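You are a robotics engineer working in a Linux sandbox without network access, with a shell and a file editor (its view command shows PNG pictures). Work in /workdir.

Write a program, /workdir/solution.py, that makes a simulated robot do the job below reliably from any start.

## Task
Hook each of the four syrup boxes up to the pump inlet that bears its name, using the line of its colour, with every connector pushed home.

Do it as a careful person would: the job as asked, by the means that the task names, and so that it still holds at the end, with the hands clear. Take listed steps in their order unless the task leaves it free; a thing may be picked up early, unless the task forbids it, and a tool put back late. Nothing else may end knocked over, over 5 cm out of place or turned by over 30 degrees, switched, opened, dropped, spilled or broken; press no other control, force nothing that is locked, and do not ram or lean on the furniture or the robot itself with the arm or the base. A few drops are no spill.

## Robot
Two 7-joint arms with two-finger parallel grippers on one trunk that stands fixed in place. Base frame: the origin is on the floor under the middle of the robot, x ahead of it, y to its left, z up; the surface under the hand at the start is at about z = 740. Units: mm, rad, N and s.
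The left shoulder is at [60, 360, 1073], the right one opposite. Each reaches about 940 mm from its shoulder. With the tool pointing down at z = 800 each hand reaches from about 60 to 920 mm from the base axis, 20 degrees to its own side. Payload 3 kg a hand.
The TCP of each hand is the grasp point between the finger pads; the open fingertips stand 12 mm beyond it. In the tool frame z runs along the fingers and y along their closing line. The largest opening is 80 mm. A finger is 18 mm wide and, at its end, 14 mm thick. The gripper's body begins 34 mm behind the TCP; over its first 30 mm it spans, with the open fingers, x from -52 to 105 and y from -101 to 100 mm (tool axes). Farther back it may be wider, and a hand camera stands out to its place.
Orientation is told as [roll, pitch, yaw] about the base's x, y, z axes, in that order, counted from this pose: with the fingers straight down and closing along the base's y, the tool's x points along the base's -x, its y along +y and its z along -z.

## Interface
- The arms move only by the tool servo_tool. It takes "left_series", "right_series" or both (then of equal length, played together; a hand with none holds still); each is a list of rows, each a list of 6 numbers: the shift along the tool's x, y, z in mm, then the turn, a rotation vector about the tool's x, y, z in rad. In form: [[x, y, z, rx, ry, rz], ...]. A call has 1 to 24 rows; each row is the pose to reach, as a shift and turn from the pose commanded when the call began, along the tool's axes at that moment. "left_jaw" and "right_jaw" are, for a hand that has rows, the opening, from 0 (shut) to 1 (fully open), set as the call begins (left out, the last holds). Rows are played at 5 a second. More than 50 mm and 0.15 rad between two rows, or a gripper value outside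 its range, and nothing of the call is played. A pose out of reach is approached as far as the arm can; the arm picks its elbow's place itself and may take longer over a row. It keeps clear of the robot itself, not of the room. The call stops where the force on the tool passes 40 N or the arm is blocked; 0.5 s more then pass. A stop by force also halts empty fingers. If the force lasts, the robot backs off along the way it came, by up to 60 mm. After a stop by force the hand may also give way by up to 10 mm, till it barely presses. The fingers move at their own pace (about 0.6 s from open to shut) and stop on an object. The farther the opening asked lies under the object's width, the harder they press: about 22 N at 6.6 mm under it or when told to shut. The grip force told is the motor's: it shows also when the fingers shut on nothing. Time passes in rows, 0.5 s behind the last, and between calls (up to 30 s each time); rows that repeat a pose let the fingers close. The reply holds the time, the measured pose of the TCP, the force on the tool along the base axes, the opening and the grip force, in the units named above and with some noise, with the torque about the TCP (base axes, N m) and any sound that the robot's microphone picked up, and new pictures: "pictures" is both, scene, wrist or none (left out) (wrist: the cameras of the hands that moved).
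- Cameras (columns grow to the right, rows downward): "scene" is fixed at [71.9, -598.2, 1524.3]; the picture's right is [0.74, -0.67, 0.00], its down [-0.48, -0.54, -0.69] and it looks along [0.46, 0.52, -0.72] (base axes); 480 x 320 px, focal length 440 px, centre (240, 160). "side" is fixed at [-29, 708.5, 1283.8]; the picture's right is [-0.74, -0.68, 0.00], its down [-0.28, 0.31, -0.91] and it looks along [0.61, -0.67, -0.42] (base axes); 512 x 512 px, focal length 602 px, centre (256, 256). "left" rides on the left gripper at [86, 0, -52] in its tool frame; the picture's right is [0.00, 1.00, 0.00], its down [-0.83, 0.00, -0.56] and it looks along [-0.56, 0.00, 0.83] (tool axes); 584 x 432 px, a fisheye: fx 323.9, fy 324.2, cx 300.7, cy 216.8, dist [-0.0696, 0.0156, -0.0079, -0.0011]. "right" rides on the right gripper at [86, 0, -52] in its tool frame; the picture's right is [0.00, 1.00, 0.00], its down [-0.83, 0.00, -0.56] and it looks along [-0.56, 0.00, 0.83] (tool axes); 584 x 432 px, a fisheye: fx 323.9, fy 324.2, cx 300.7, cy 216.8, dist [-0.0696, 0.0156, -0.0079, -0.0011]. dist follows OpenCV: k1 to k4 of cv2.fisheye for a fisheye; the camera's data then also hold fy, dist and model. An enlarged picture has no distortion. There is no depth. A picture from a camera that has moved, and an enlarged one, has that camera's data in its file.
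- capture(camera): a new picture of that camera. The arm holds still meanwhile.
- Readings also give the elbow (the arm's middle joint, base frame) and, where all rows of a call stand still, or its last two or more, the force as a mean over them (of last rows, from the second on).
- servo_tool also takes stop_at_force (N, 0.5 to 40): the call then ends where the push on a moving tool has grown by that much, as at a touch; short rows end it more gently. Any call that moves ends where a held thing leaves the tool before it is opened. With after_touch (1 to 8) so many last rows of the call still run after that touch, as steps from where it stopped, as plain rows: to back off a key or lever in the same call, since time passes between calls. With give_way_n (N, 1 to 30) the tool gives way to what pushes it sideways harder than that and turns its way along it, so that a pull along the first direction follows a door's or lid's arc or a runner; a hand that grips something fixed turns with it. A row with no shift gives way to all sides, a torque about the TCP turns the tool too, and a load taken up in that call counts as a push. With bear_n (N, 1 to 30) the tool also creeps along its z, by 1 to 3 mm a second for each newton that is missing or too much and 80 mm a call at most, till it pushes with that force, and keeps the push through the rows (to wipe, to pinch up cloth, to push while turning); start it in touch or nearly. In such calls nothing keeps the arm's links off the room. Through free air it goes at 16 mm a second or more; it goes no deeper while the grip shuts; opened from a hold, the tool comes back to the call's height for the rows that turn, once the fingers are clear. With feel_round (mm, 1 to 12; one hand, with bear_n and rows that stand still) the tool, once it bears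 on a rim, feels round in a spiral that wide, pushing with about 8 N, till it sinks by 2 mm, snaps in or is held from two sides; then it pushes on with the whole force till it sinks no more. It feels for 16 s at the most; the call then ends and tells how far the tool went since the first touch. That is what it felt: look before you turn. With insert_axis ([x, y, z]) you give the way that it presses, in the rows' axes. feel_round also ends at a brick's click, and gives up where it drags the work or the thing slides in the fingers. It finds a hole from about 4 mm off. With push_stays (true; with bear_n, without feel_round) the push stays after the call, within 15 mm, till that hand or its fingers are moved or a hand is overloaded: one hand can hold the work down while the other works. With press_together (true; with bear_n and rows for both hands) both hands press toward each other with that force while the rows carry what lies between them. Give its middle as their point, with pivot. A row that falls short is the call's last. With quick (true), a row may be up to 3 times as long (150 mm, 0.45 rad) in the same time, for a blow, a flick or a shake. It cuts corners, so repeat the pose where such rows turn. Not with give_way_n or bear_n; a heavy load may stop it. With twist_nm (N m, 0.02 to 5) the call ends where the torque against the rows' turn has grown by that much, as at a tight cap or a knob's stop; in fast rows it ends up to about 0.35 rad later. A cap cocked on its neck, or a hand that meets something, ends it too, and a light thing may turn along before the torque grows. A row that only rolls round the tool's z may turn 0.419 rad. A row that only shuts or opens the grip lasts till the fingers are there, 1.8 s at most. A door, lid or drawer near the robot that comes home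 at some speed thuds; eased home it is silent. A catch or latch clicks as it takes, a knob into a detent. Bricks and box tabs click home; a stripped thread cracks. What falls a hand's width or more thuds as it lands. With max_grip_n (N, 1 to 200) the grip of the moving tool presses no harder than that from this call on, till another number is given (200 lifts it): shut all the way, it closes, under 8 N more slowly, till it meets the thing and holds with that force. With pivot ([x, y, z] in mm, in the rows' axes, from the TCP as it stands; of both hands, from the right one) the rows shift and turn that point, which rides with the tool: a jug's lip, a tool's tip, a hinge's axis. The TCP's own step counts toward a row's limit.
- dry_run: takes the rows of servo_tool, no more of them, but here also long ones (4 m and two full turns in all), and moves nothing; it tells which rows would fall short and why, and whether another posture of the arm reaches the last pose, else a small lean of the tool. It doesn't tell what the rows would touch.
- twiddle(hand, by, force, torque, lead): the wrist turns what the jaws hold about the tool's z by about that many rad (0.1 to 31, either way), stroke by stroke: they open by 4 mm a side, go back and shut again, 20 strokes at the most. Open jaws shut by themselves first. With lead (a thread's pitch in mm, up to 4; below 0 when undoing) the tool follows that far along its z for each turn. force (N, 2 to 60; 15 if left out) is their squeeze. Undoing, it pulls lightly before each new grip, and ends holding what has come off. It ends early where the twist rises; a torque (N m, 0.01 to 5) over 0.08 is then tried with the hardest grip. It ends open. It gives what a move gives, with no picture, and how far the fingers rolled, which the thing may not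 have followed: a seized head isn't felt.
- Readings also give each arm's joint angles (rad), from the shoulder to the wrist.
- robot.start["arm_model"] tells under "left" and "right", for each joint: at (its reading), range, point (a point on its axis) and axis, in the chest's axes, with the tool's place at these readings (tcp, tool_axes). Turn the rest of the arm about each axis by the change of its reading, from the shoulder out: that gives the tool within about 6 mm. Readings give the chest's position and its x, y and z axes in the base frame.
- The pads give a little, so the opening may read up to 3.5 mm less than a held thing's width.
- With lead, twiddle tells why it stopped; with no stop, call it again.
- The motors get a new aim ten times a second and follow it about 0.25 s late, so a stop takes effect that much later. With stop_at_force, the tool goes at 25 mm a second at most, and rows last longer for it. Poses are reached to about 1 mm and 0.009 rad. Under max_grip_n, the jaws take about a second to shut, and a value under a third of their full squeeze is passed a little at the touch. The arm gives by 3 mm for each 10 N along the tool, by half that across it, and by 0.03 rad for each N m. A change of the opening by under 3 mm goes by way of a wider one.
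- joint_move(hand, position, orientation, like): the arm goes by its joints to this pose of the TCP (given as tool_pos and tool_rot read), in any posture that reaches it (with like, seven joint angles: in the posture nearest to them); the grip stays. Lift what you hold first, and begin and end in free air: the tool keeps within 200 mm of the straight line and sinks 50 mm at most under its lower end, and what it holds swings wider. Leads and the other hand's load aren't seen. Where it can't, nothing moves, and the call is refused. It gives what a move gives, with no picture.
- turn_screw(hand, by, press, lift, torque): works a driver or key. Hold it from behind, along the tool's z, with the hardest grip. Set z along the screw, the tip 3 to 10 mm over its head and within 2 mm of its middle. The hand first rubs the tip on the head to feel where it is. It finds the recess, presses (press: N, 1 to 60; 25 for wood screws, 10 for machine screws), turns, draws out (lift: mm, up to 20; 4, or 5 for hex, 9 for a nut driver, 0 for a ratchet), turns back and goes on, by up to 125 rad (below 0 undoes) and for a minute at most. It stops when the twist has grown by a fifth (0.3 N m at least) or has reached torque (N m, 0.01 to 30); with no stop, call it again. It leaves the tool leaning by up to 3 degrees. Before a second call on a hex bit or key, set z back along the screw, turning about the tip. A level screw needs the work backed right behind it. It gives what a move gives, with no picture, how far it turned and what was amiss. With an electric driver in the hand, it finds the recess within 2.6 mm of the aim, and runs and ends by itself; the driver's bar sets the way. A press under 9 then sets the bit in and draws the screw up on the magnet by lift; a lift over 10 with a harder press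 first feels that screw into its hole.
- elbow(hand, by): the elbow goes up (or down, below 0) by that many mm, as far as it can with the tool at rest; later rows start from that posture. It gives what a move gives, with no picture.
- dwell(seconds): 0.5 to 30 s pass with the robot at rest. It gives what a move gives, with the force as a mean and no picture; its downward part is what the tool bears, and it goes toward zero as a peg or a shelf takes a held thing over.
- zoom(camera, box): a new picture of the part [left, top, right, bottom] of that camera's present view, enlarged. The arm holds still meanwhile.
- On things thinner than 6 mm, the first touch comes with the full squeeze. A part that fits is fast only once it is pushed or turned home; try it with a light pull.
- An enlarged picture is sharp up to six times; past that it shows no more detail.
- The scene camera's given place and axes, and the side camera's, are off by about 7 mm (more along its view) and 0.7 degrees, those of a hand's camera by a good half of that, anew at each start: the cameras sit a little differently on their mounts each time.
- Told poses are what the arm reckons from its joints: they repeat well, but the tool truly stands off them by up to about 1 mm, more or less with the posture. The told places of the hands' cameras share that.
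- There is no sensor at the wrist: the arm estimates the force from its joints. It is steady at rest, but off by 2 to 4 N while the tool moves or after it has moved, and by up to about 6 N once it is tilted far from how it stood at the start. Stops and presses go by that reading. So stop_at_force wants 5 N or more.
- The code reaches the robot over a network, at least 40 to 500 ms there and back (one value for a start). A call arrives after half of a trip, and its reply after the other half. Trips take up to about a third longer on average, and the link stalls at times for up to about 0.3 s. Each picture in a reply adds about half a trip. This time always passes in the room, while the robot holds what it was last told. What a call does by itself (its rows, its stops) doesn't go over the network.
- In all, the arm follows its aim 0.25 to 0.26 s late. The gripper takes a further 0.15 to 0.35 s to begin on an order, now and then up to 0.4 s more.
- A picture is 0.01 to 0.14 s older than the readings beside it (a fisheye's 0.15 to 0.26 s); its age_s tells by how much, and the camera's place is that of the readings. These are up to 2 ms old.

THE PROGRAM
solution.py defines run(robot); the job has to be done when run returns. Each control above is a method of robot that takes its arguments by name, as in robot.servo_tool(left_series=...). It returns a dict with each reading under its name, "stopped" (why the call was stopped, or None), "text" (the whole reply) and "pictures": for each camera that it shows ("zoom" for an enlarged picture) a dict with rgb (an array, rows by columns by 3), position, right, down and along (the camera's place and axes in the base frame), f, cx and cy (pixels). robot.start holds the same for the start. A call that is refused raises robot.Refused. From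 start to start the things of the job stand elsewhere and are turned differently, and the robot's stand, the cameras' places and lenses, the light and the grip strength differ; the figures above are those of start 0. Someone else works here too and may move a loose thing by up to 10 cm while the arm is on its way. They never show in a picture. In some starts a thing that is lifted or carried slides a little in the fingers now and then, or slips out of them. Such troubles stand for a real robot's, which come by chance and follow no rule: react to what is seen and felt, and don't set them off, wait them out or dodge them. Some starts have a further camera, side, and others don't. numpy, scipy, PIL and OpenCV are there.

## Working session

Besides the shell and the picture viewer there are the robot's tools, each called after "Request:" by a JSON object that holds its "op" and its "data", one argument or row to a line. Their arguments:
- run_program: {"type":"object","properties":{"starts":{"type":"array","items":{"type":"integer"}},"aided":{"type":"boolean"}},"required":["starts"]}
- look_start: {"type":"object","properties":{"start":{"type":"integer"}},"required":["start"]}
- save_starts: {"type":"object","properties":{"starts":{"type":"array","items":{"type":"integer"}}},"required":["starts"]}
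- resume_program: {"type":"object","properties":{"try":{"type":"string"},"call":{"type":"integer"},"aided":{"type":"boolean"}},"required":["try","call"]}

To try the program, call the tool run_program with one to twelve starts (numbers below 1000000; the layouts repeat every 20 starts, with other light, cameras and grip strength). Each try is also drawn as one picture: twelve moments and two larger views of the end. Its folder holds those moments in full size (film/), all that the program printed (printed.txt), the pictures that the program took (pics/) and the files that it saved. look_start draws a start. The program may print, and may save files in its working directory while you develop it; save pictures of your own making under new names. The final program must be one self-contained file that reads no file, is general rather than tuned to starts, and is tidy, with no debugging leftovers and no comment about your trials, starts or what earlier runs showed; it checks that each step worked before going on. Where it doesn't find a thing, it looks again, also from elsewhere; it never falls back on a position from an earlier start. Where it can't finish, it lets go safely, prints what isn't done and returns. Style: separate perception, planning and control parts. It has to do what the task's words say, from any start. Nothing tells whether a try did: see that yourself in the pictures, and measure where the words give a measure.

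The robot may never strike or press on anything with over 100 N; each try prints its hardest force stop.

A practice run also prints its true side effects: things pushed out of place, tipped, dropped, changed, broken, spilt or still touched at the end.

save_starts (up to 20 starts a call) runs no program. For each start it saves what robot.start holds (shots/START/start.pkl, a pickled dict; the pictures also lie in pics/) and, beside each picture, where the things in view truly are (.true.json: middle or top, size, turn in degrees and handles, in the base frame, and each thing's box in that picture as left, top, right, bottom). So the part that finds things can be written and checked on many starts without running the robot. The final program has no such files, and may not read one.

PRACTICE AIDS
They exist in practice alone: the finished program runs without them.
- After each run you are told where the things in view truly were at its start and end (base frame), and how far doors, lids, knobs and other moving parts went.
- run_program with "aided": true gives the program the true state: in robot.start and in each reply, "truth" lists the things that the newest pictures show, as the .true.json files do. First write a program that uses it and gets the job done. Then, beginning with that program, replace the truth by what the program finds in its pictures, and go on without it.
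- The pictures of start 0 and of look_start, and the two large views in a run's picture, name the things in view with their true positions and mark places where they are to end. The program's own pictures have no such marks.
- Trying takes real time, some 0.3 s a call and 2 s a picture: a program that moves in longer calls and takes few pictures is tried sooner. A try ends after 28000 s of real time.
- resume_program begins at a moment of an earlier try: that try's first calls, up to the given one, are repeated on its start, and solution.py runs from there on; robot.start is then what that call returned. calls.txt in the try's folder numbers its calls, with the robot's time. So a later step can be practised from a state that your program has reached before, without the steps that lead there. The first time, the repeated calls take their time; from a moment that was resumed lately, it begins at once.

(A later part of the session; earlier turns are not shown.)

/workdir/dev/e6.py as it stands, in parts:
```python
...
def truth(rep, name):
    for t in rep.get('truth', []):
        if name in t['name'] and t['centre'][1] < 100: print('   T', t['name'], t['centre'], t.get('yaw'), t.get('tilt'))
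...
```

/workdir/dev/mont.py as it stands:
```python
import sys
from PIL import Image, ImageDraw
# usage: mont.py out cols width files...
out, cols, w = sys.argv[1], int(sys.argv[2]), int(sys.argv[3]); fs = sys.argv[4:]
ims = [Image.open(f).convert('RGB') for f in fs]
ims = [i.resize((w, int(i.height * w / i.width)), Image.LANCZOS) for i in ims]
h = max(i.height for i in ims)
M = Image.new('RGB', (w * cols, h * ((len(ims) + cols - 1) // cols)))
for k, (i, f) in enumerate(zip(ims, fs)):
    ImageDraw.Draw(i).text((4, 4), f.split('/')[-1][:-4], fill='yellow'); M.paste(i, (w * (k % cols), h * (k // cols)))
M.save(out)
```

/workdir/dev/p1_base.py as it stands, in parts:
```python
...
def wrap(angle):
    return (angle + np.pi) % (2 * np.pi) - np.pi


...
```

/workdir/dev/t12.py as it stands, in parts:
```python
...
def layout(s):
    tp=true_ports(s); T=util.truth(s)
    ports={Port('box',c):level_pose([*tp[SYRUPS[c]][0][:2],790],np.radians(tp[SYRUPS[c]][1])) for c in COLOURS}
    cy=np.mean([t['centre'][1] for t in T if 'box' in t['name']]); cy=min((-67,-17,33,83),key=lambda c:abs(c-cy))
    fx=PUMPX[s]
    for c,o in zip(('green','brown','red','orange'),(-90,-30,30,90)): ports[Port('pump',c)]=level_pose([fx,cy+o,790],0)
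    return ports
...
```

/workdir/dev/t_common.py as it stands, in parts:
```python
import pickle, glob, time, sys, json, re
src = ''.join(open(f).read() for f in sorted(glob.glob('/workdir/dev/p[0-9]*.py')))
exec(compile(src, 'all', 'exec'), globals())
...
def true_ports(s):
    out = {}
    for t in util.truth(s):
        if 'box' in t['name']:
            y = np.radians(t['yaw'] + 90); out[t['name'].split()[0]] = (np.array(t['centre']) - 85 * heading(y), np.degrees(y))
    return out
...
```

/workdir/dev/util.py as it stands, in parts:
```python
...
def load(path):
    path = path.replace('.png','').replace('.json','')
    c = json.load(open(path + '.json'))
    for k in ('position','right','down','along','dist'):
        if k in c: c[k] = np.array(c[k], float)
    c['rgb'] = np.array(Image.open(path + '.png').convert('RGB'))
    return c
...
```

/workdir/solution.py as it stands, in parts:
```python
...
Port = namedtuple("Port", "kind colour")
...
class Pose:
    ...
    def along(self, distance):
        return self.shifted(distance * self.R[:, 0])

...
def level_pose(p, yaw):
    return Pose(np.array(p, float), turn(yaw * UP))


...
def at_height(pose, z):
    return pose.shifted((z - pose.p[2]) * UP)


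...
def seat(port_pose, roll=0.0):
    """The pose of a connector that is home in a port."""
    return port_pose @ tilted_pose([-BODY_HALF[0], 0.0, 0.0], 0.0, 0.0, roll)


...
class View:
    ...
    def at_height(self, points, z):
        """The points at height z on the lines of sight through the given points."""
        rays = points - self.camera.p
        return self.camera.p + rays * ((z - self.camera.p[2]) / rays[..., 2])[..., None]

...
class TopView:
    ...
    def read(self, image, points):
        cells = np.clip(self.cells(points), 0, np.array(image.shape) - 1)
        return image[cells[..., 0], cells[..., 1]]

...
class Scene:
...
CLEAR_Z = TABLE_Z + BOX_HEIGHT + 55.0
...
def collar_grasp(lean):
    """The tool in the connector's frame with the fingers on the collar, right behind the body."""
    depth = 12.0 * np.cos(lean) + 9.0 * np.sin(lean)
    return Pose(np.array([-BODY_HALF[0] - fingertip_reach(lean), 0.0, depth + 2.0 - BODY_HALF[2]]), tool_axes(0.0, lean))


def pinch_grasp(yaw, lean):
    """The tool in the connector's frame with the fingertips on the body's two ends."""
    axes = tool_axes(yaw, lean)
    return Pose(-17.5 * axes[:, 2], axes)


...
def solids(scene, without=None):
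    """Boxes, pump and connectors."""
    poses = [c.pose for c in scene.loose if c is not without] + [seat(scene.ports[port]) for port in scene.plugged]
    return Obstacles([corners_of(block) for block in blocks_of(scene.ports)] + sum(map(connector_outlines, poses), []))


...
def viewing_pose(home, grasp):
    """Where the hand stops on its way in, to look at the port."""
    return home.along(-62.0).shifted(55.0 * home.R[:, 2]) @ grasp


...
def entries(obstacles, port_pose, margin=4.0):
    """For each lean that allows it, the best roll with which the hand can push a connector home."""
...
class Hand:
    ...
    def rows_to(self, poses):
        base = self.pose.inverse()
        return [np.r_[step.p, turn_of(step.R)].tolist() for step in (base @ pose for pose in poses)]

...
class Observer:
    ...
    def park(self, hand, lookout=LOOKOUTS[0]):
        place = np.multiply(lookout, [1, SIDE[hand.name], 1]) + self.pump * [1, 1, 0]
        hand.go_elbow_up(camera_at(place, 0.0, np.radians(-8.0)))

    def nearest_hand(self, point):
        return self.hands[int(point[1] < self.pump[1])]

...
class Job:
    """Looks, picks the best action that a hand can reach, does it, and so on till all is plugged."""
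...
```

View /workdir/view/a.png

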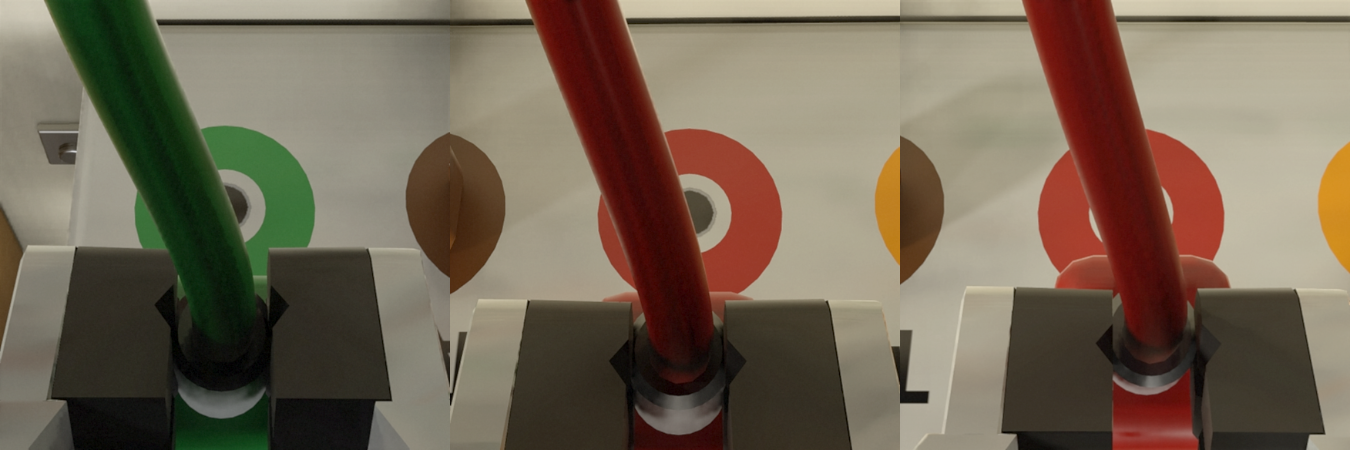

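```bash
cd /workdir && sed -n '/^109 scene/,/^187 choose/p;/^66[0-3] scene/,/^762 choose/p' runs/013_start8/trace.txt | grep -E "choose|dry|hover|scene" | cut -c1-210 | sed -E 's/; (orange|red|brown) [-0-9]+ [-0-9]+ y[-0-9]+//g' ; grep ports runs/013_start8/trace.txt | cut -c1-600; cat dev/kin.py; python3 -c "
import pickle;m=pickle.load(open('/workdir/shots/0/start.pkl','rb'))['arm_model']['right'];print(m)" | cut -c1-1500
```

```text
109 scene  -> Scene(green 593 -363 y-87; green 560 221 y93)
110   dry right every row is in reach
110 choose  -> [right Shift(pump:green Connector(green P(592.9 -363.3 751.0 y-87.0 p0.0 r0)) P(-0.0 -8.2 15.5 y-90.0 p-28.0 r180) P(508.9 -307.3 751.0 y-67.0 p0.0 r0))]
115 hover  -> P(590.6 -362.5 751.0 y-86.9 p0.0 r0)
128 scene  -> Scene(green 557 245 y99; green 507 -318 y-84)
129   dry right every row is in reach
129 choose  -> [right Shift(pump:green Connector(green P(506.9 -318.3 751.0 y-84.0 p0.0 r0)) P(-0.0 -3.0 17.2 y-90.0 p-10.0 r180) P(506.9 -290.3 751.0 y-64.0 p0.0 r0))]
134 hover  -> P(505.6 -317.2 751.0 y-84.8 p0.0 r0)
147 scene  -> Scene(green 505 -299 y-75; green 557 248 y105)
148   dry right every row is in reach
148 choose  -> [right Shift(pump:green Connector(green P(504.9 -299.3 751.0 y-75.0 p0.0 r0)) P(-0.0 -3.0 17.2 y-90.0 p-10.0 r180) P(518.9 -285.3 751.0 y-55.0 p0.0 r0))]
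153 hover  -> P(502.3 -298.3 751.0 y-74.6 p0.0 r0)
166 scene  -> Scene(green 517 -294 y-66; green 557 248 y105)
167   dry right every row is in reach
167 choose  -> [right Shift(pump:green Connector(green P(516.9 -294.3 751.0 y-66.0 p0.0 r0)) P(-0.0 -3.0 17.2 y-90.0 p-10.0 r180) P(516.9 -322.3 751.0 y-46.0 p0.0 r0))]
172 hover  -> P(515.4 -294.4 751.0 y-65.9 p0.0 r0)
186 scene  -> Scene(green 518 -328 y-60; green 560 238 y90)
187   dry right every row is in reach
187 choose  -> [right Plug(pump:green Connector(green P(517.9 -328.3 751.0 y-60.0 p0.0 r0)) P(-29.7 0.0 5.9 y180.0 p-31.0 r180) 0.00)]
662 scene  -> Scene(green 569 246 y57)
663   dry left every row is in reach
663 choose  -> [left Shift(box:green Connector(green P(569.0 246.1 751.0 y57.0 p0.0 r0)) P(-3.3 9.0 14.7 y110.0 p-33.0 r180) P(541.0 232.1 751.0 y37.0 p0.0 r0))]
668 hover  -> P(564.5 247.6 753.6 y59.7 p0.0 r5)
681 scene  -> Scene(green 554 229 y60)
682   dry left every row is in reach
682 choose  -> [left Shift(box:green Connector(green P(554.0 229.1 751.0 y60.0 p0.0 r0)) P(-0.0 8.2 15.5 y90.0 p-28.0 r180) P(526.0 243.1 751.0 y40.0 p0.0 r0))]
687 hover  -> P(550.7 231.4 753.6 y62.0 p0.1 r5)
702 scene  -> Scene(green 535 245 y66)
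703   dry left every row is in reach
703 choose  -> [left Shift(box:green Connector(green P(535.0 245.1 751.0 y66.0 p0.0 r0)) P(-0.0 3.0 17.2 y90.0 p-10.0 r180) P(521.0 259.1 751.0 y46.0 p0.0 r0))]
708 hover  -> P(533.9 246.6 751.0 y65.8 p0.0 r0)
723 scene  -> Scene(green 525 262 y66)
724   dry left every row is in reach
724 choose  -> [left Shift(box:green Connector(green P(525.0 262.1 751.0 y66.0 p0.0 r0)) P(-0.0 3.0 17.2 y90.0 p-10.0 r180) P(511.0 234.1 751.0 y46.0 p0.0 r0))]
729 hover  -> P(523.3 263.1 751.0 y67.4 p0.0 r0)
742 scene  -> Scene(green 520 237 y75)
743   dry left every row is in reach
743 choose  -> [left Shift(box:green Connector(green P(520.0 237.1 751.0 y75.0 p0.0 r0)) P(-0.0 3.0 17.2 y90.0 p-10.0 r180) P(492.0 237.1 751.0 y55.0 p0.0 r0))]
748 hover  -> P(517.8 238.8 751.0 y75.7 p0.0 r0)
761 scene  -> Scene(green 503 240 y81)
762   dry left every row is in reach
762 choose  -> [left Plug(pump:orange Connector(orange P(455.0 99.1 751.0 y78.0 p0.0 r0)) P(-29.7 0.0 5.9 y180.0 p-31.0 r180) 0.00)]
 24 ports pump:green P(634.8 -106.4 790.0 y0.2 p0.0 r0); pump:brown P(634.7 -46.5 790.0 y0.3 p0.0 r0); pump:red P(634.8 13.6 790.0 y-0.1 p0.0 r0); pump:orange P(634.8 73.5 790.0 y0.4 p0.0 r0); box:green P(593.3 184.8 790.0 y0.6 p0.0 r0); box:brown P(633.5 -383.0 790.0 y3.1 p0.0 r0); box:red P(629.2 352.3 790.0 y1.3 p0.0 r0); box:orange P(593.2 -230.4 790.0 y-2.8 p0.0 r0)
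import numpy as np
from lib0 import *
LO = np.array([-2.862, -1.728, -2.862, 0.105, -2.862, -0.576, -3.648]); HI = np.array([2.862, 1.728, 2.862, 3.037, 2.862, 3.124, 2.077])
def Rz(a):
    a = np.asarray(a, float); c, s, o = np.cos(a), np.sin(a), np.zeros_like(a)
    return np.stack([c, -s, o, s, c, o, o, o, o + 1], -1).reshape(a.shape + (3, 3))
def Ry(a):
    a = np.asarray(a, float); c, s, o = np.cos(a), np.sin(a), np.zeros_like(a)
    return np.stack([c, o, s, o, o + 1, o, -s, o, c], -1).reshape(a.shape + (3, 3))
A = np.array([82.5, 0, 316.]); B = np.array([-82.5, 0, 384.]); C = np.array([-88., 0, 207]); S = np.array([60, -360, 1073.])
M = np.diag([1., -1, 1])
def fk(q, hand='right'):
    R3 = Rz(q[0]) @ Ry(q[1]) @ Rz(q[2]); R4 = R3 @ Ry(q[3]); R6 = R4 @ Rz(q[4]) @ Ry(q[5])
    p = S + R3 @ A + R4 @ B + R6 @ C; R = R6 @ Rz(q[6])
    return (M @ p, M @ R @ M) if hand == 'left' else (p, R)
def ik(p, R, hand='right', n=180):
    if hand == 'left': p, R = M @ p, M @ R @ M
    q7 = np.linspace(LO[6], HI[6], n)
    R6 = R @ Rz(-q7); v = p - R6 @ C - S
    a, b = np.linalg.norm(A), np.linalg.norm(B)
    with np.errstate(invalid='ignore'):
        q4 = np.arctan2(A[0], A[2]) - np.arctan2(B[0], B[2]) + np.arccos(((v * v).sum(1) - a * a - b * b) / (2 * a * b))
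        v4 = Ry(-q4) @ A + B; v6 = np.einsum('nji,nj->ni', R6, v)
        out = []
        for sg in (1, -1):
            q6 = -np.arctan2(v6[:, 0], v6[:, 2]) + sg * np.arccos(v4[:, 2] / np.hypot(v6[:, 0], v6[:, 2]))
            q6 = (q6 + 1.8) % (2 * np.pi) - 1.8
            w = np.einsum('nij,nj->ni', Ry(q6), v6)
            q5 = np.arctan2(0 * q4, v4[:, 0]) - np.arctan2(w[:, 1], w[:, 0]); q5 = (q5 + np.pi) % (2 * np.pi) - np.pi
            R3 = R6 @ Ry(-q6) @ Rz(-q5) @ Ry(-q4)
            for s2 in (1, -1):
                q2 = s2 * np.arccos(R3[:, 2, 2]); q1 = np.arctan2(s2 * R3[:, 1, 2], s2 * R3[:, 0, 2]); q3 = np.arctan2(s2 * R3[:, 2, 1], -s2 * R3[:, 2, 0])
                out.append(np.c_[q1, q2, q3, q4, q5, q6, q7, S + R3 @ A, S + v])
    o = np.concatenate(out); return o[~np.isnan(o).any(1)]
def margin(o): return np.minimum(o[:, :7] - LO, HI - o[:, :7]).min(1)
{'at': [0.25412, -0.22654, 0.12374, 2.24729, 0.03072, 1.11893, 0.36146], 'range': [[-2.86234, 2.86234], [-1.72788, 1.72788], [-2.86234, 2.86234], [0.10472, 3.03687], [-2.86234, 2.86234], [-0.57596, 3.12414], [-3.64774, 2.07694]], 'point': [[60.0, -360.0, 0.0], [60.0, -360.0, 0.0], [-8.7, -377.8, 307.9], [66.0, -347.9, 326.3], [422.0, -210.7, 233.0], [422.0, -210.7, 233.0], [504.3, -179.6, 126.0]], 'axis': [[0.0, 0.0, 1.0], [-0.2514, 0.9679, 0.0], [-0.2173, -0.0564, 0.9745], [-0.3659, 0.9302, -0.0277], [0.8417, 0.3181, -0.4363], [-0.3535, 0.9354, -0.0001], [0.0004, 0.0001, -1.0]], 'slides': [False, False, False, False, False, False, False], 'tcp': [504.4, -179.6, 26.0], 'tool_axes': [[-1.0, 0.0001, -0.0004], [0.0001, 1.0, 0.0001], [0.0004, 0.0001, -1.0]]}
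```

```bash
cd /workdir && cat dev/t12.py | head -30; cat > dev/t31.py <<'EOF'
import sys; sys.path.insert(0,'/workdir/dev')
from t_common import *
for s in range(20):
    T=util.truth(s); tp=true_ports(s)
    pump=[t for t in T if 'pump' in t['name']]
    C=[t for t in T if 'connector' in t['name']]
    print(s,[ (t['name'],t['centre']) for t in pump][:1],' '.join('%s(%.0f,%.0f,%.0f)'%(k[:2],p[0],p[1],np.degrees(wrap(np.radians(y)))) for k,(p,y) in tp.items()),'|',' '.join('(%.0f,%.0f,%.0f)'%(*t['centre'][:2],np.degrees(wrap(np.radians(t['yaw']+90)))) for t in sorted(C,key=lambda t:t['centre'][1])))
EOF
python3 dev/t31.py
```

```text
from t_common import *
import os
def layout(s):
    tp=true_ports(s); T=util.truth(s)
    ports={Port('box',c):level_pose([*tp[SYRUPS[c]][0][:2],790],np.radians(tp[SYRUPS[c]][1])) for c in COLOURS}
    cy=np.mean([t['centre'][1] for t in T if 'box' in t['name']]); cy=min((-67,-17,33,83),key=lambda c:abs(c-cy))
    fx=PUMPX[s]
    for c,o in zip(('green','brown','red','orange'),(-90,-30,30,90)): ports[Port('pump',c)]=level_pose([fx,cy+o,790],0)
    return ports
if os.path.exists('pumpx.pkl'): PUMPX=pickle.load(open('pumpx.pkl','rb'))
else:
    PUMPX={}
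    for s in range(20):
        st=pickle.load(open(f'/workdir/shots/{s}/start.pkl','rb')); xs=[]
        for cam in ('left','right','side'):
            v=View(st['pictures'][cam],tool_of(st,cam if cam!='side' else 'left'))
            if cam=='side': v.past_hand=lambda p:np.ones(p.shape[:-1],bool)
            xs+=[r.pose.p[0] for r in find_rings(v) if r.backing[0]<1.6*r.backing[2] and r.rgb.max()>1.4*r.rgb.min()]
        bx=np.mean([p[0][0] for p in true_ports(s).values()])
        PUMPX[s]=min((535,585,635,685),key=lambda x:abs(x-(np.median(xs) if xs else bx+25))); print(s,np.round(xs),round(bx),PUMPX[s])
    pickle.dump(PUMPX,open('pumpx.pkl','wb'))
if __name__=='__main__':
  def tool(port,lean,roll,flip=False):
    g=collar_grasp(np.radians(lean))
    if flip: g=Pose(g.p,g.R@turn(np.pi*UP))
    return seat(port).along(1.5)@Pose(np.zeros(3),turn([np.radians(roll),0,0]))@g
  OPT={'A':[(31,0,0)],'B20':[(31,r,0) for r in (-20,-10,0,10,20)],'B30':[(31,r,0) for r in (-30,-20,-10,0,10,20,30)],'B40':[(l,r,0) for l in (24,31) for r in (-40,-30,-20,-10,0,10,20,30,40)],'D45':[(45,0,1)],'D50':[(50,0,1)],'D50r':[(50,r,1) for r in (-20,-10,0,10,20)]}
  for s in range(20):
    ports=layout(s); cache={}
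    def obst(box,d):
0 [] li(641,173,10) co(678,357,2) or(638,-212,-1) te(671,-364,2) | (481,-388,-81) (532,-367,-86) (542,-232,-79) (570,-187,-93) (382,194,100) (493,222,94) (462,351,91) (603,402,87)
1 [] co(515,438,-1) li(525,297,-4) or(501,-111,-10) te(529,-266,-24) | (477,-338,-88) (332,-287,-90) (279,-203,-86) (439,-103,-93) (481,253,86) (333,303,90) (241,386,94) (468,487,87)
2 [] li(553,162,2) or(533,-247,-13) te(573,-420,-34) co(556,299,7) | (468,-445,-88) (409,-399,-99) (366,-391,-90) (320,-250,-100) (431,140,93) (502,180,81) (364,199,90) (422,331,80)
3 [] or(595,-115,-1) te(575,-282,-7) li(596,308,-9) co(614,451,6) | (511,-299,-90) (384,-288,-88) (437,-246,-92) (427,-116,-87) (512,291,90) (364,302,92) (463,344,87) (392,473,93)
4 [] or(526,-181,4) li(524,252,-4) co(459,387,-1) te(461,-313,2) | (343,-339,-79) (286,-232,-107) (449,-218,-98) (361,-162,-119) (232,227,80) (362,310,59) (253,347,94) (396,413,92)
5 [] or(630,-199,5) te(635,-332,0) li(576,249,8) co(603,402,15) | (507,-386,-88) (356,-259,-91) (575,-234,-84) (411,-128,-102) (492,201,94) (370,331,89) (564,354,82) (531,448,74)
6 [] li(605,236,-4) or(608,-199,16) co(619,390,28) te(626,-335,-32) | (415,-334,-82) (418,-254,-92) (493,-253,-95) (385,-176,-92) (335,251,98) (458,335,85) (544,335,85) (394,415,90)
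7 [] li(595,306,-5) co(617,451,0) or(583,-112,-4) te(611,-261,-8) | (463,-298,-98) (380,-284,-85) (429,-202,-88) (460,-182,-90) (545,286,82) (332,304,95) (407,388,92) (448,409,94)
8 [] or(594,-231,-2) li(594,186,0) te(634,-383,3) co(630,354,1) | (451,-450,-93) (593,-365,-87) (372,-363,-93) (532,-265,-73) (425,129,111) (560,224,93) (403,226,87) (456,314,105)
9 [] li(577,143,-2) co(616,299,16) or(627,-267,-14) te(635,-432,0) | (397,-453,-89) (523,-368,-56) (583,-353,-81) (441,-277,-82) (343,122,118) (546,179,98) (488,230,99) (369,307,91)
10 [] or(512,-178,4) li(528,241,9) te(517,-341,6) co(515,407,18) | (262,-372,-89) (399,-218,-88) (309,-177,-85) (472,-159,-85) (254,218,91) (377,372,92) (260,411,95) (421,429,95)
11 [] or(585,-192,0) te(575,-327,-3) li(585,258,0) co(569,383,8) | (473,-338,-95) (328,-304,-89) (440,-170,-96) (398,-166,-94) (527,249,85) (316,286,91) (502,417,84) (444,422,85)
12 [] or(519,-269,-8) te(528,-437,2) li(524,148,4) co(499,284,28) | (377,-435,-92) (288,-433,-85) (323,-340,-91) (461,-320,-82) (407,154,85) (238,155,95) (332,250,89) (381,265,98)
13 [] or(518,-171,-5) te(529,-332,6) li(514,236,0) co(533,385,1) | (390,-365,-86) (455,-348,-62) (299,-324,-89) (462,-163,-71) (350,224,94) (387,231,94) (285,265,91) (346,407,102)
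14 [] li(565,236,3) co(530,401,22) or(535,-166,-4) te(584,-319,-3) | (356,-364,-84) (505,-324,-84) (467,-176,-85) (383,-123,-84) (296,223,96) (427,239,116) (451,407,92) (318,464,96)
15 [] co(674,456,10) li(665,291,9) or(653,-150,7) te(673,-291,-9) | (478,-266,-83) (543,-241,-88) (525,-127,-76) (577,-99,-93) (373,309,118) (526,349,92) (422,448,97) (613,490,87)
16 [] or(616,-274,4) te(614,-432,9) li(581,127,11) co(635,298,0) | (380,-464,-91) (423,-381,-105) (508,-331,-85) (549,-244,-89) (394,115,96) (413,205,96) (462,258,94) (536,346,91)
17 [] co(528,454,14) li(501,311,-12) or(519,-127,1) te(470,-274,-1) | (342,-314,-89) (382,-233,-88) (280,-188,-87) (487,-151,-90) (330,276,91) (366,357,92) (253,402,93) (483,435,81)
18 [] li(587,148,-8) or(607,-254,-12) co(614,296,11) te(610,-426,-1) | (497,-411,-92) (417,-407,-90) (330,-280,-94) (461,-264,-91) (513,179,88) (421,184,90) (373,309,86) (467,326,89)
19 [] li(560,145,7) or(554,-261,-4) co(569,294,5) te(577,-409,-3) | (310,-469,-87) (356,-368,-88) (518,-310,-92) (436,-268,-93) (276,120,93) (335,222,92) (537,280,88) (465,322,87)
```

```bash
cd /workdir/dev && cat > mk_e10.py <<'EOF'
from t12 import *
L={}
for s in (4,17,12,1,10,13,14,2):
    ports=layout(s)
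    C=[(t['name'].split()[0],t['centre'][:2],round(float(wrap(np.radians(t['yaw']+90))),3)) for t in util.truth(s) if 'connector' in t['name']]
    L[s]=({tuple(k):(v.p.round(1).tolist(),round(v.yaw,3)) for k,v in ports.items()},C)
src=''.join(open(f).read() for f in sorted(glob.glob('/workdir/dev/p[0-9]*.py')))
open('/workdir/solution.py','w').write(src+'\nL='+repr(L)+'''
import re
def run(robot):
    job=Job(robot); ob=job.observer; out=[]
    def dry(hand,path):
        t=robot.dry_run(**{f"{hand.name}_series": hand.rows_to(path)})["text"]
        if "fall short" not in t: return "ok"
        m=re.search(r"row (\\d+): (.*?)(\\(1 is|;).*?short by ([\\d.]+) mm",t)
        return "r%s:%s:%s%s"%(m[1],m[2].replace("joint ","j").replace(" at its end ","").replace("the arm would meet the ","").replace(" ","")[:9],m[4][:-2],"*" if "another posture" in t else "") if m else t[:80]
    for s,(ports,C) in L.items():
        ob.ports={Port(*k):level_pose(p,y) for k,(p,y) in ports.items()}
        for h in job.hands: ob.park(h)
        scene=Scene(ob.ports,set(),[],{},None); hard=solids(scene)
        for port,face in ob.ports.items():
            hand=ob.nearest_hand(face.p); res=[]
            for e in sorted(entries(hard,face),key=lambda e:e.lean):
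                g=collar_grasp(e.lean); home=seat(face,e.roll); v=viewing_pose(home,g)
                res.append("%d/%d %s"%(round(np.degrees(e.lean)),round(np.degrees(e.roll)),dry(hand,[at_height(v,CLEAR_Z),v,home.along(-26)@g,home.along(4)@g,at_height(home@g,CLEAR_Z)])))
            if any("ok" not in r for r in res): out.append("%d %s %s %s: %s"%(s,port.kind,port.colour,face.p[:2].round(),"  ".join(res)))
        for col,p,yaw in C:
            c=level_pose([*p,751],yaw); hand=ob.nearest_hand(c.p); res=[]
            for lab,g in [("c%d"%l,collar_grasp(np.radians(l))) for l in (15,23,31)]+[("p%d"%l,pinch_grasp(-np.sign(yaw)*np.pi/2,np.radians(l))) for l in (0,10,20)]:
                pick=c@g; res.append(lab+" "+dry(hand,[at_height(pick,CLEAR_Z),pick,at_height(pick,CLEAR_Z)]))
            if any("ok" not in r for r in res): out.append("%d %s (%d,%d,%d): %s"%(s,col,*p,np.degrees(yaw),"  ".join(res)))
    open("out.txt","w").write("\\n".join(out)+"\\n")
''')
EOF
python3 mk_e10.py
```

```text
(no output)
```

Request:
{"op": "run_program", "data": {
  "starts": [4]
}}

```text
start 4: the program ran to its end; ended at 74 s after 679 calls; force stops 0; side effects: none; picture: runs/014_start4/film.png
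truly, at the start (base frame, mm): orange syrup line middle [259.0, -60.0, 744.0]; orange connector middle [232.0, 227.0, 751.0], turned -10.0 degrees; orange connector middle [343.0, -339.0, 751.0], turned -169.0 degrees; red syrup line middle [297.0, 56.0, 744.0]; red connector middle [253.0, 347.0, 751.0], turned 4.0 degrees; red connector middle [286.0, -232.0, 751.0], turned 163.0 degrees; brown syrup line middle [413.0, 120.0, 744.0]; brown connector middle [396.0, 413.0, 751.0], turned 2.0 degrees; brown connector middle [361.0, -162.0, 751.0], turned 151.0 degrees; green syrup line middle [382.0, 48.0, 745.0]; green connector middle [362.0, 310.0, 751.0], turned -31.0 degrees; green connector middle [449.0, -218.0, 751.0], turned 172.0 degrees; orange syrup box middle [611.0, -175.0, 835.0], turned -86.0 degrees; lime syrup box middle [609.0, 246.0, 835.0], turned -94.0 degrees; cola syrup box middle [544.0, 386.0, 835.0], turned -91.0 degrees; tea syrup box middle [546.0, -310.0, 835.0], turned -88.0 degrees
truly, at the end (base frame, mm): orange syrup line middle [259.0, -60.0, 744.0]; orange connector middle [232.0, 227.0, 751.0], turned -10.0 degrees; orange connector middle [343.0, -339.0, 751.0], turned -169.0 degrees; red syrup line middle [297.0, 56.0, 744.0]; red connector middle [253.0, 347.0, 751.0], turned 4.0 degrees; red connector middle [286.0, -232.0, 751.0], turned 163.0 degrees; brown syrup line middle [413.0, 120.0, 744.0]; brown connector middle [396.0, 413.0, 751.0], turned 2.0 degrees; brown connector middle [361.0, -162.0, 751.0], turned 151.0 degrees; green syrup line middle [382.0, 48.0, 745.0]; green connector middle [362.0, 310.0, 751.0], turned -31.0 degrees; green connector middle [449.0, -218.0, 751.0], turned 172.0 degrees; tea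 syrup box middle [546.0, -310.0, 835.0], turned -88.0 degrees; cola syrup box middle [544.0, 386.0, 835.0], turned -91.0 degrees; lime syrup box middle [609.0, 246.0, 835.0], turned -94.0 degrees; orange syrup box middle [611.0, -175.0, 835.0], turned -86.0 degrees
```

```bash
cd /workdir; sed -E 's/c15 ok  c23 ok  c31 ok/C ok/; s/p0 ok  p10 ok  p20 ok/P ok/' runs/014_start4/out.txt
```

```text
4 box brown [ 461. -313.]: 19/0 r1:j2,4:5*  23/0 r1:j2,4:17*  27/0 r1:j2,4:28*  31/0 r1:j4:39*
4 box red [459. 388.]: 19/0 r1:robot'sbo:16*  23/0 r1:robot'sbo:27*  27/0 r1:j2,4:31*  31/0 r1:robot'sbo:43*
4 orange (232,227,79): C ok  p0 r2:j2,4:218  p10 r1:j4:52  p20 r1:j2,4:74
4 orange (343,-339,-79): C ok  p0 ok  p10 r2:j2,4:174*  p20 r1:j2,4:23*
4 red (253,347,94): c15 r1:j2,4:10*  c23 r2:j2,4:222*  c31 r2:j2,4:183*  p0 r1:robot'sbo:28  p10 r1:j4:50  p20 r1:robot'sbo:66
4 red (286,-232,-107): C ok  p0 ok  p10 r2:j2,4:205*  p20 r1:j2,4:24
4 green (362,310,59): C ok  p0 ok  p10 ok  p20 r2:j2,4:211*
17 box green [501. 311.]: 19/0 ok  23/0 ok  27/0 ok  31/0 r1:j4:11*
17 box brown [ 470. -274.]: 15/-40 ok  19/0 ok  23/0 r2:j2,4:131*  27/0 r1:j2,4:11*  31/0 r1:j2,4:21*
17 orange (253,402,92): c15 r1:j2,4:31  c23 r1:j2,4:37  c31 r1:j2,4:43  p0 r1:j2,4:18  p10 r1:j2,4:44  p20 r1:robot'sbo:69
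17 orange (280,-188,-86): C ok  p0 ok  p10 r2:j2,4:170*  p20 r1:j2,4:17
17 red (330,276,90): C ok  p0 ok  p10 r2:j2,4:174*  p20 r1:j2,4:28*
17 red (342,-314,-88): C ok  p0 ok  p10 r2:robot'sbo:183*  p20 r1:j2,4:22*
17 brown (366,357,92): C ok  p0 ok  p10 ok  p20 r1:j2,4:6*
12 orange (238,155,94): C ok  p0 ok  p10 r2:j2,4:152*  p20 r1:j2,4:8
12 orange (288,-433,-85): c15 r1:j2,4:14  c23 r1:robot'sbo:28  c31 r1:robot'sbo:28  p0 r2:robot'sbo:195*  p10 r1:robot'sbo:28  p20 r1:j2,4:51
12 red (332,250,88): C ok  p0 ok  p10 ok  p20 r1:j2,4:11*
12 red (323,-340,-90): C ok  p0 ok  p10 r1:j2,4:4  p20 r1:j2,4:33*
1 orange (241,386,94): c15 r1:j2,4:37  c23 r1:j2,4:43  c31 r1:j2,4:48  p0 r1:j4:32  p10 r1:robot'sbo:60  p20 r1:j4:85
1 orange (279,-203,-86): C ok  p0 ok  p10 r2:j2,4:202*  p20 r1:j2,4:24
1 red (333,303,90): C ok  p0 ok  p10 r2:j2,4:192*  p20 r1:j2,4:29*
1 red (332,-287,-90): C ok  p0 ok  p10 r2:j2,4:183*  p20 r1:j2,4:21*
10 orange (254,218,90): C ok  p0 r2:j2,4:179*  p10 r1:j2,4:27  p20 r1:j2,4:62
10 orange (262,-372,-88): c15 r1:j2,4:20  c23 r1:j2,4:18  c31 r1:j2,4:16*  p0 r1:j4:21  p10 r1:j4:68  p20 r1:j2,4:70
10 red (260,411,94): c15 r1:j2,4:25  c23 r1:j2,4:29  c31 r1:j2,4:34  p0 r1:j2,4:13  p10 r1:robot'sbo:54  p20 r1:robot'sbo:71
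10 red (309,-177,-85): C ok  p0 ok  p10 ok  p20 r2:j2,4:185*
10 green (377,372,92): C ok  p0 ok  p10 ok  p20 r2:j2,4:207*
13 red (285,265,90): C ok  p0 r2:j2,4:170*  p10 r1:j2,4:20  p20 r1:j2,4:48
13 red (299,-324,-88): C ok  p0 r2:robot'sbo:180*  p10 r1:j2,4:19  p20 r1:j2,4:43
13 green (346,407,101): C ok  p0 ok  p10 r2:j2,4:162*  p20 r1:robot'sbo:26*
14 orange (296,223,96): C ok  p0 ok  p10 r2:j2,4:185*  p20 r1:j2,4:27
14 orange (356,-364,-83): C ok  p0 ok  p10 ok  p20 r1:j2,4:12*
14 red (318,464,96): C ok  p0 ok  p10 r2:j2,4:185*  p20 r1:robot'sbo:35*
2 orange (320,-250,-99): C ok  p0 ok  p10 r2:j2,4:163*  p20 r1:j2,4:20
2 red (366,-391,-90): C ok  p0 ok  p10 ok  p20 r1:j4:5*
```

```bash
cd /workdir/dev
cat > t32.py <<'EOF'
import numpy as np
a,b=np.hypot(82.5,316),np.hypot(82.5,384)
def q(r,z,lean):
    l=np.radians(lean); tz=np.array([np.sin(l),-np.cos(l)]); fwd=np.array([np.cos(l),np.sin(l)])
    W=np.array([r,z-1073.])-207*tz-88*fwd; d=np.linalg.norm(W)
    c=(d*d-a*a-b*b)/(2*a*b)
    if abs(c)>1: return None
    q4=np.arctan2(82.5,316)-np.arctan2(-82.5,384)+np.arccos(c)
    v=np.array([82.5,316])+np.array([[np.cos(q4),np.sin(q4)],[-np.sin(q4),np.cos(q4)]])@[-82.5,384]
    q2=np.arctan2(*W)-np.arctan2(*v); q6=np.pi-l-q2-q4
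    return q2,q4,q6
for z in (757,795,851,920,985):
    row=[]
    for lean in (-20,-10,0,10,15,19,23,27,31):
        for r in range(150,700,2):
            s=q(r,z,lean)
            if s and s[1]<3.03 and s[2]>-0.57 and s[0]>-1.7: row.append('%d:%d(%d)'%(lean,r,r-207*np.sin(np.radians(lean)))); break
    print(z,' '.join(row))
EOF
python3 t32.py
```

```text
757 -20:208(278) -10:244(279) 0:274(274) 10:296(260) 15:310(256) 19:358(290) 23:410(329) 27:460(366) 31:510(403)
795 -20:220(290) -10:258(293) 0:292(292) 10:318(282) 15:330(276) 19:336(268) 23:362(281) 27:420(326) 31:476(369)
851 -20:228(298) -10:266(301) 0:304(304) 10:336(300) 15:350(296) 19:360(292) 23:368(287) 27:374(280) 31:392(285)
920 -20:216(286) -10:256(291) 0:296(296) 10:336(300) 15:354(300) 19:366(298) 23:378(297) 27:388(294) 31:396(289)
985 -20:178(248) -10:222(257) 0:268(268) 10:314(278) 15:334(280) 19:352(284) 23:366(285) 27:380(286) 31:394(287)
```

```bash
cd /workdir && ls shots/4/pics shots/1/pics; python3 dev/mont.py view/a.png 3 460 $(ls shots/4/pics/*_left.png shots/4/pics/*_right.png shots/4/pics/*_scene.png shots/1/pics/*_left.png shots/1/pics/*_right.png shots/1/pics/*_scene.png)
```

```text
shots/1/pics:
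000_left.json
000_left.png
000_left.true.json
000_right.json
000_right.png
000_right.true.json
000_scene.json
000_scene.png
000_scene.true.json
000_side.json
000_side.png
000_side.true.json

shots/4/pics:
000_left.json
000_left.png
000_left.true.json
000_right.json
000_right.png
000_right.true.json
000_scene.json
000_scene.png
000_scene.true.json
000_side.json
000_side.png
000_side.true.json
```

View /workdir/view/a.png

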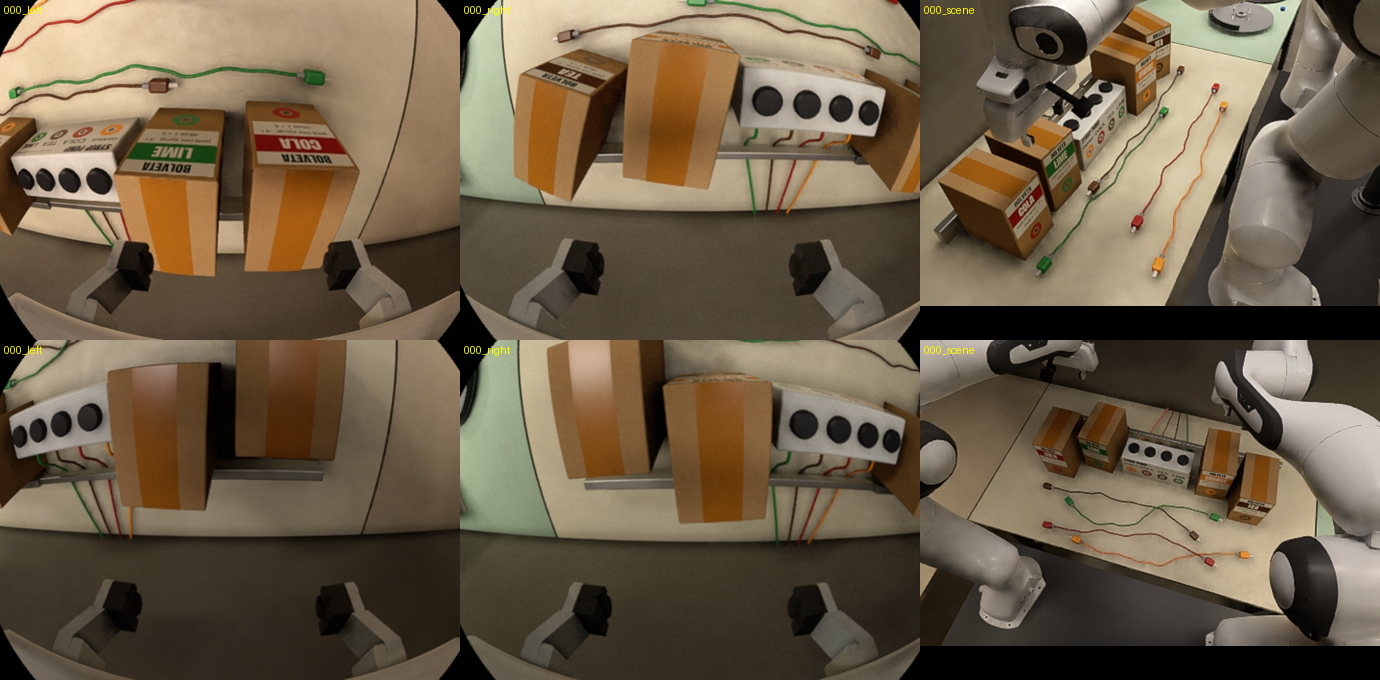

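```bash
cd /workdir && cat > dev/ins.py <<'EOF'
import sys,re,numpy as np
for f in sys.argv[1:]:
    L=open(f'/workdir/runs/{f}/trace.txt').read().split('\n')
    for i,l in enumerate(L):
        m=re.match(r' *(\d+) push_home P\((\S+) (\S+) (\S+) y(\S+) p\S+ r(\S+)\) tool P\((\S+) (\S+) (\S+) y\S+ p(\S+) ',l)
        if not m: continue
        home=np.array([float(m[k]) for k in (7,8,9)]); y=np.radians(float(m[5])); R=np.array([[np.cos(y),np.sin(y),0],[-np.sin(y),np.cos(y),0],[0,0,1]])
        out=[]; on=False; t0=0
        for k in L[i+1:i+16]:
            mm=re.search(r'servo \w t(\d+) .* p \[([^\]]*)\] r \[[^\]]*\] F \[([^\]]*)\] w (\S+)',k)
            if 'gap' in k or 'SETBACK' in k: out.append(k[4:40].strip()); break
            if not mm: continue
            if 'bear_n' in k: on=True
            if '_jaw' in k: on=False
            if on: out.append('%s%ds(%s)%s'%('B' if 'bear_n' in k else 'c',int(mm[1])-t0,' '.join('%.1f'%x for x in R@(np.array(mm[2].split(),float)-home)),'*'+re.search(r'HEARD (\S+)',k)[1] if 'HEARD' in k else ''))
            t0=int(mm[1])
        print(f[-2:],m[1],'y%.0f r%s l%.0f'%(float(m[3]),m[6],-float(m[10])),' '.join(out))
EOF
python3 dev/ins.py 013_start11 013_start0 013_start2 013_start8
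```

```text
11 45 y62 r0 l23 B15s(-2.3 2.9 -2.3)*snap gap  -> 1.23
11 116 y4 r0 l23 B4s(-3.2 -0.5 0.7) c2s(-1.5 -0.5 0.3)*snap gap  -> 2.05
11 188 y-58 r0 l23 B16s(-2.2 -0.9 -1.1)*snap gap  -> 1.05
11 649 y-328 r0 l23 B3s(-5.0 1.1 0.2) c3s(-3.5 1.2 0.0) c3s(-1.7 0.9 0.1)*snap gap  -> 0.81
11 720 y258 r0 l23 B4s(-2.8 -0.2 0.5) c3s(-1.2 -0.4 0.5)*snap gap  -> 2.17
11 750 y381 r0 l23 B18s(-5.8 -1.0 6.3) c3s(-1.7 -0.4 5.9)*snap gap  -> 1.46
t0 44 y-108 r-15 l30 B4s(-6.5 1.3 -0.5) c2s(-6.3 1.4 -0.8) c4s(-2.5 0.9 -1.0)*snap gap  -> 1.68
t0 133 y-46 r0 l23 B19s(-1.7 -2.6 1.6)*snap gap  -> 3.35
t0 163 y12 r0 l23 B18s(-4.4 1.4 4.6) c3s(-2.0 1.2 3.9)*snap gap  -> 2.92
t0 271 y74 r5 l31 B13s(-4.9 -2.6 2.4) c2s(-4.8 -2.7 2.2) c3s(-3.1 -2.5 2.1) c3s(-1.9 -2.9 1.8)*snap gap  -> 2.45
t0 343 y171 r0 l23 B4s(-5.0 -0.4 -1.1) c2s(-4.5 -0.6 -1.8) c4s(-1.0 -0.9 -2.2)*snap gap  -> 1.71
t0 372 y358 r0 l23 B18s(-2.1 -0.9 5.2) c3s(0.2 -1.0 4.8)*snap gap  -> 0.51
t0 541 y-366 r0 l23 B3s(-4.3 0.2 -1.2) c3s(-2.2 0.3 -1.7)*snap gap  -> 1.50
t2 45 y-155 r-30 l26 B18s(-1.3 -3.8 -1.6)*snap gap  -> 1.73
t2 72 y-98 r0 l31 B4s(-5.0 0.3 0.2) c2s(-3.9 0.1 -0.2) c3s(-1.3 -0.3 -0.4)*snap gap  -> 0.30
t2 126 y-36 r0 l23 B3s(-6.6 0.4 0.7) c3s(-6.5 0.4 0.4) c2s(-6.4 0.3 0.2) c3s(-5.8 0.7 0.4) c3s(-25.7 0.2 -0.1) c19s(-159.6 -340.6 -27.5) c3s(-159.2 -340.1 -35.1) plug SETBACK the connector didn't cl
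t2 159 y-35 r0 l23 B18s(-5.0 -1.3 6.0) c4s(-0.9 -1.5 5.1)*snap gap  -> 1.68
t2 395 y-412 r30 l20 B4s(-6.3 -0.3 0.1) c2s(-6.3 -0.4 0.1) c4s(-2.4 -0.2 -0.9)*snap gap  -> 0.87
t2 427 y296 r0 l23 B4s(-7.2 0.6 -0.3) c2s(-7.2 0.7 -0.5) c4s(-3.2 1.0 -0.7)*snap gap  -> 1.58
t2 535 y160 r0 l23 B3s(-5.0 0.6 -0.4) c3s(-3.9 0.7 -1.2) c3s(-1.8 0.8 -1.4)*snap gap  -> 2.21
t8 45 y-47 r0 l23 B4s(-2.7 -0.3 0.2) c3s(-0.8 -0.4 0.0)*snap gap  -> 1.34
t8 94 y15 r0 l23 B17s(-15.0 -4.6 -3.7) c2s(-23.4 -5.5 -4.8) c20s(-202.6 -362.0 -26.6) c2s(-203.4 -361.4 -30.1) plug SETBACK the connector didn't cl
t8 201 y-105 r0 l31 B12s(-1.7 -3.5 -1.0)*snap gap  -> 1.62
t8 371 y15 r0 l23 B18s(-5.9 -4.7 4.5) c4s(-2.3 -3.7 4.1)*snap gap  -> 1.01
t8 571 y351 r0 l23 B18s(-3.4 -4.0 4.0) c3s(-1.4 -2.3 3.3)*snap gap  -> 1.33
t8 817 y-383 r0 l31 B4s(-5.8 -1.0 0.5) c2s(-5.8 -1.1 0.5) c4s(-1.5 -1.1 0.5)*snap gap  -> 1.78
```

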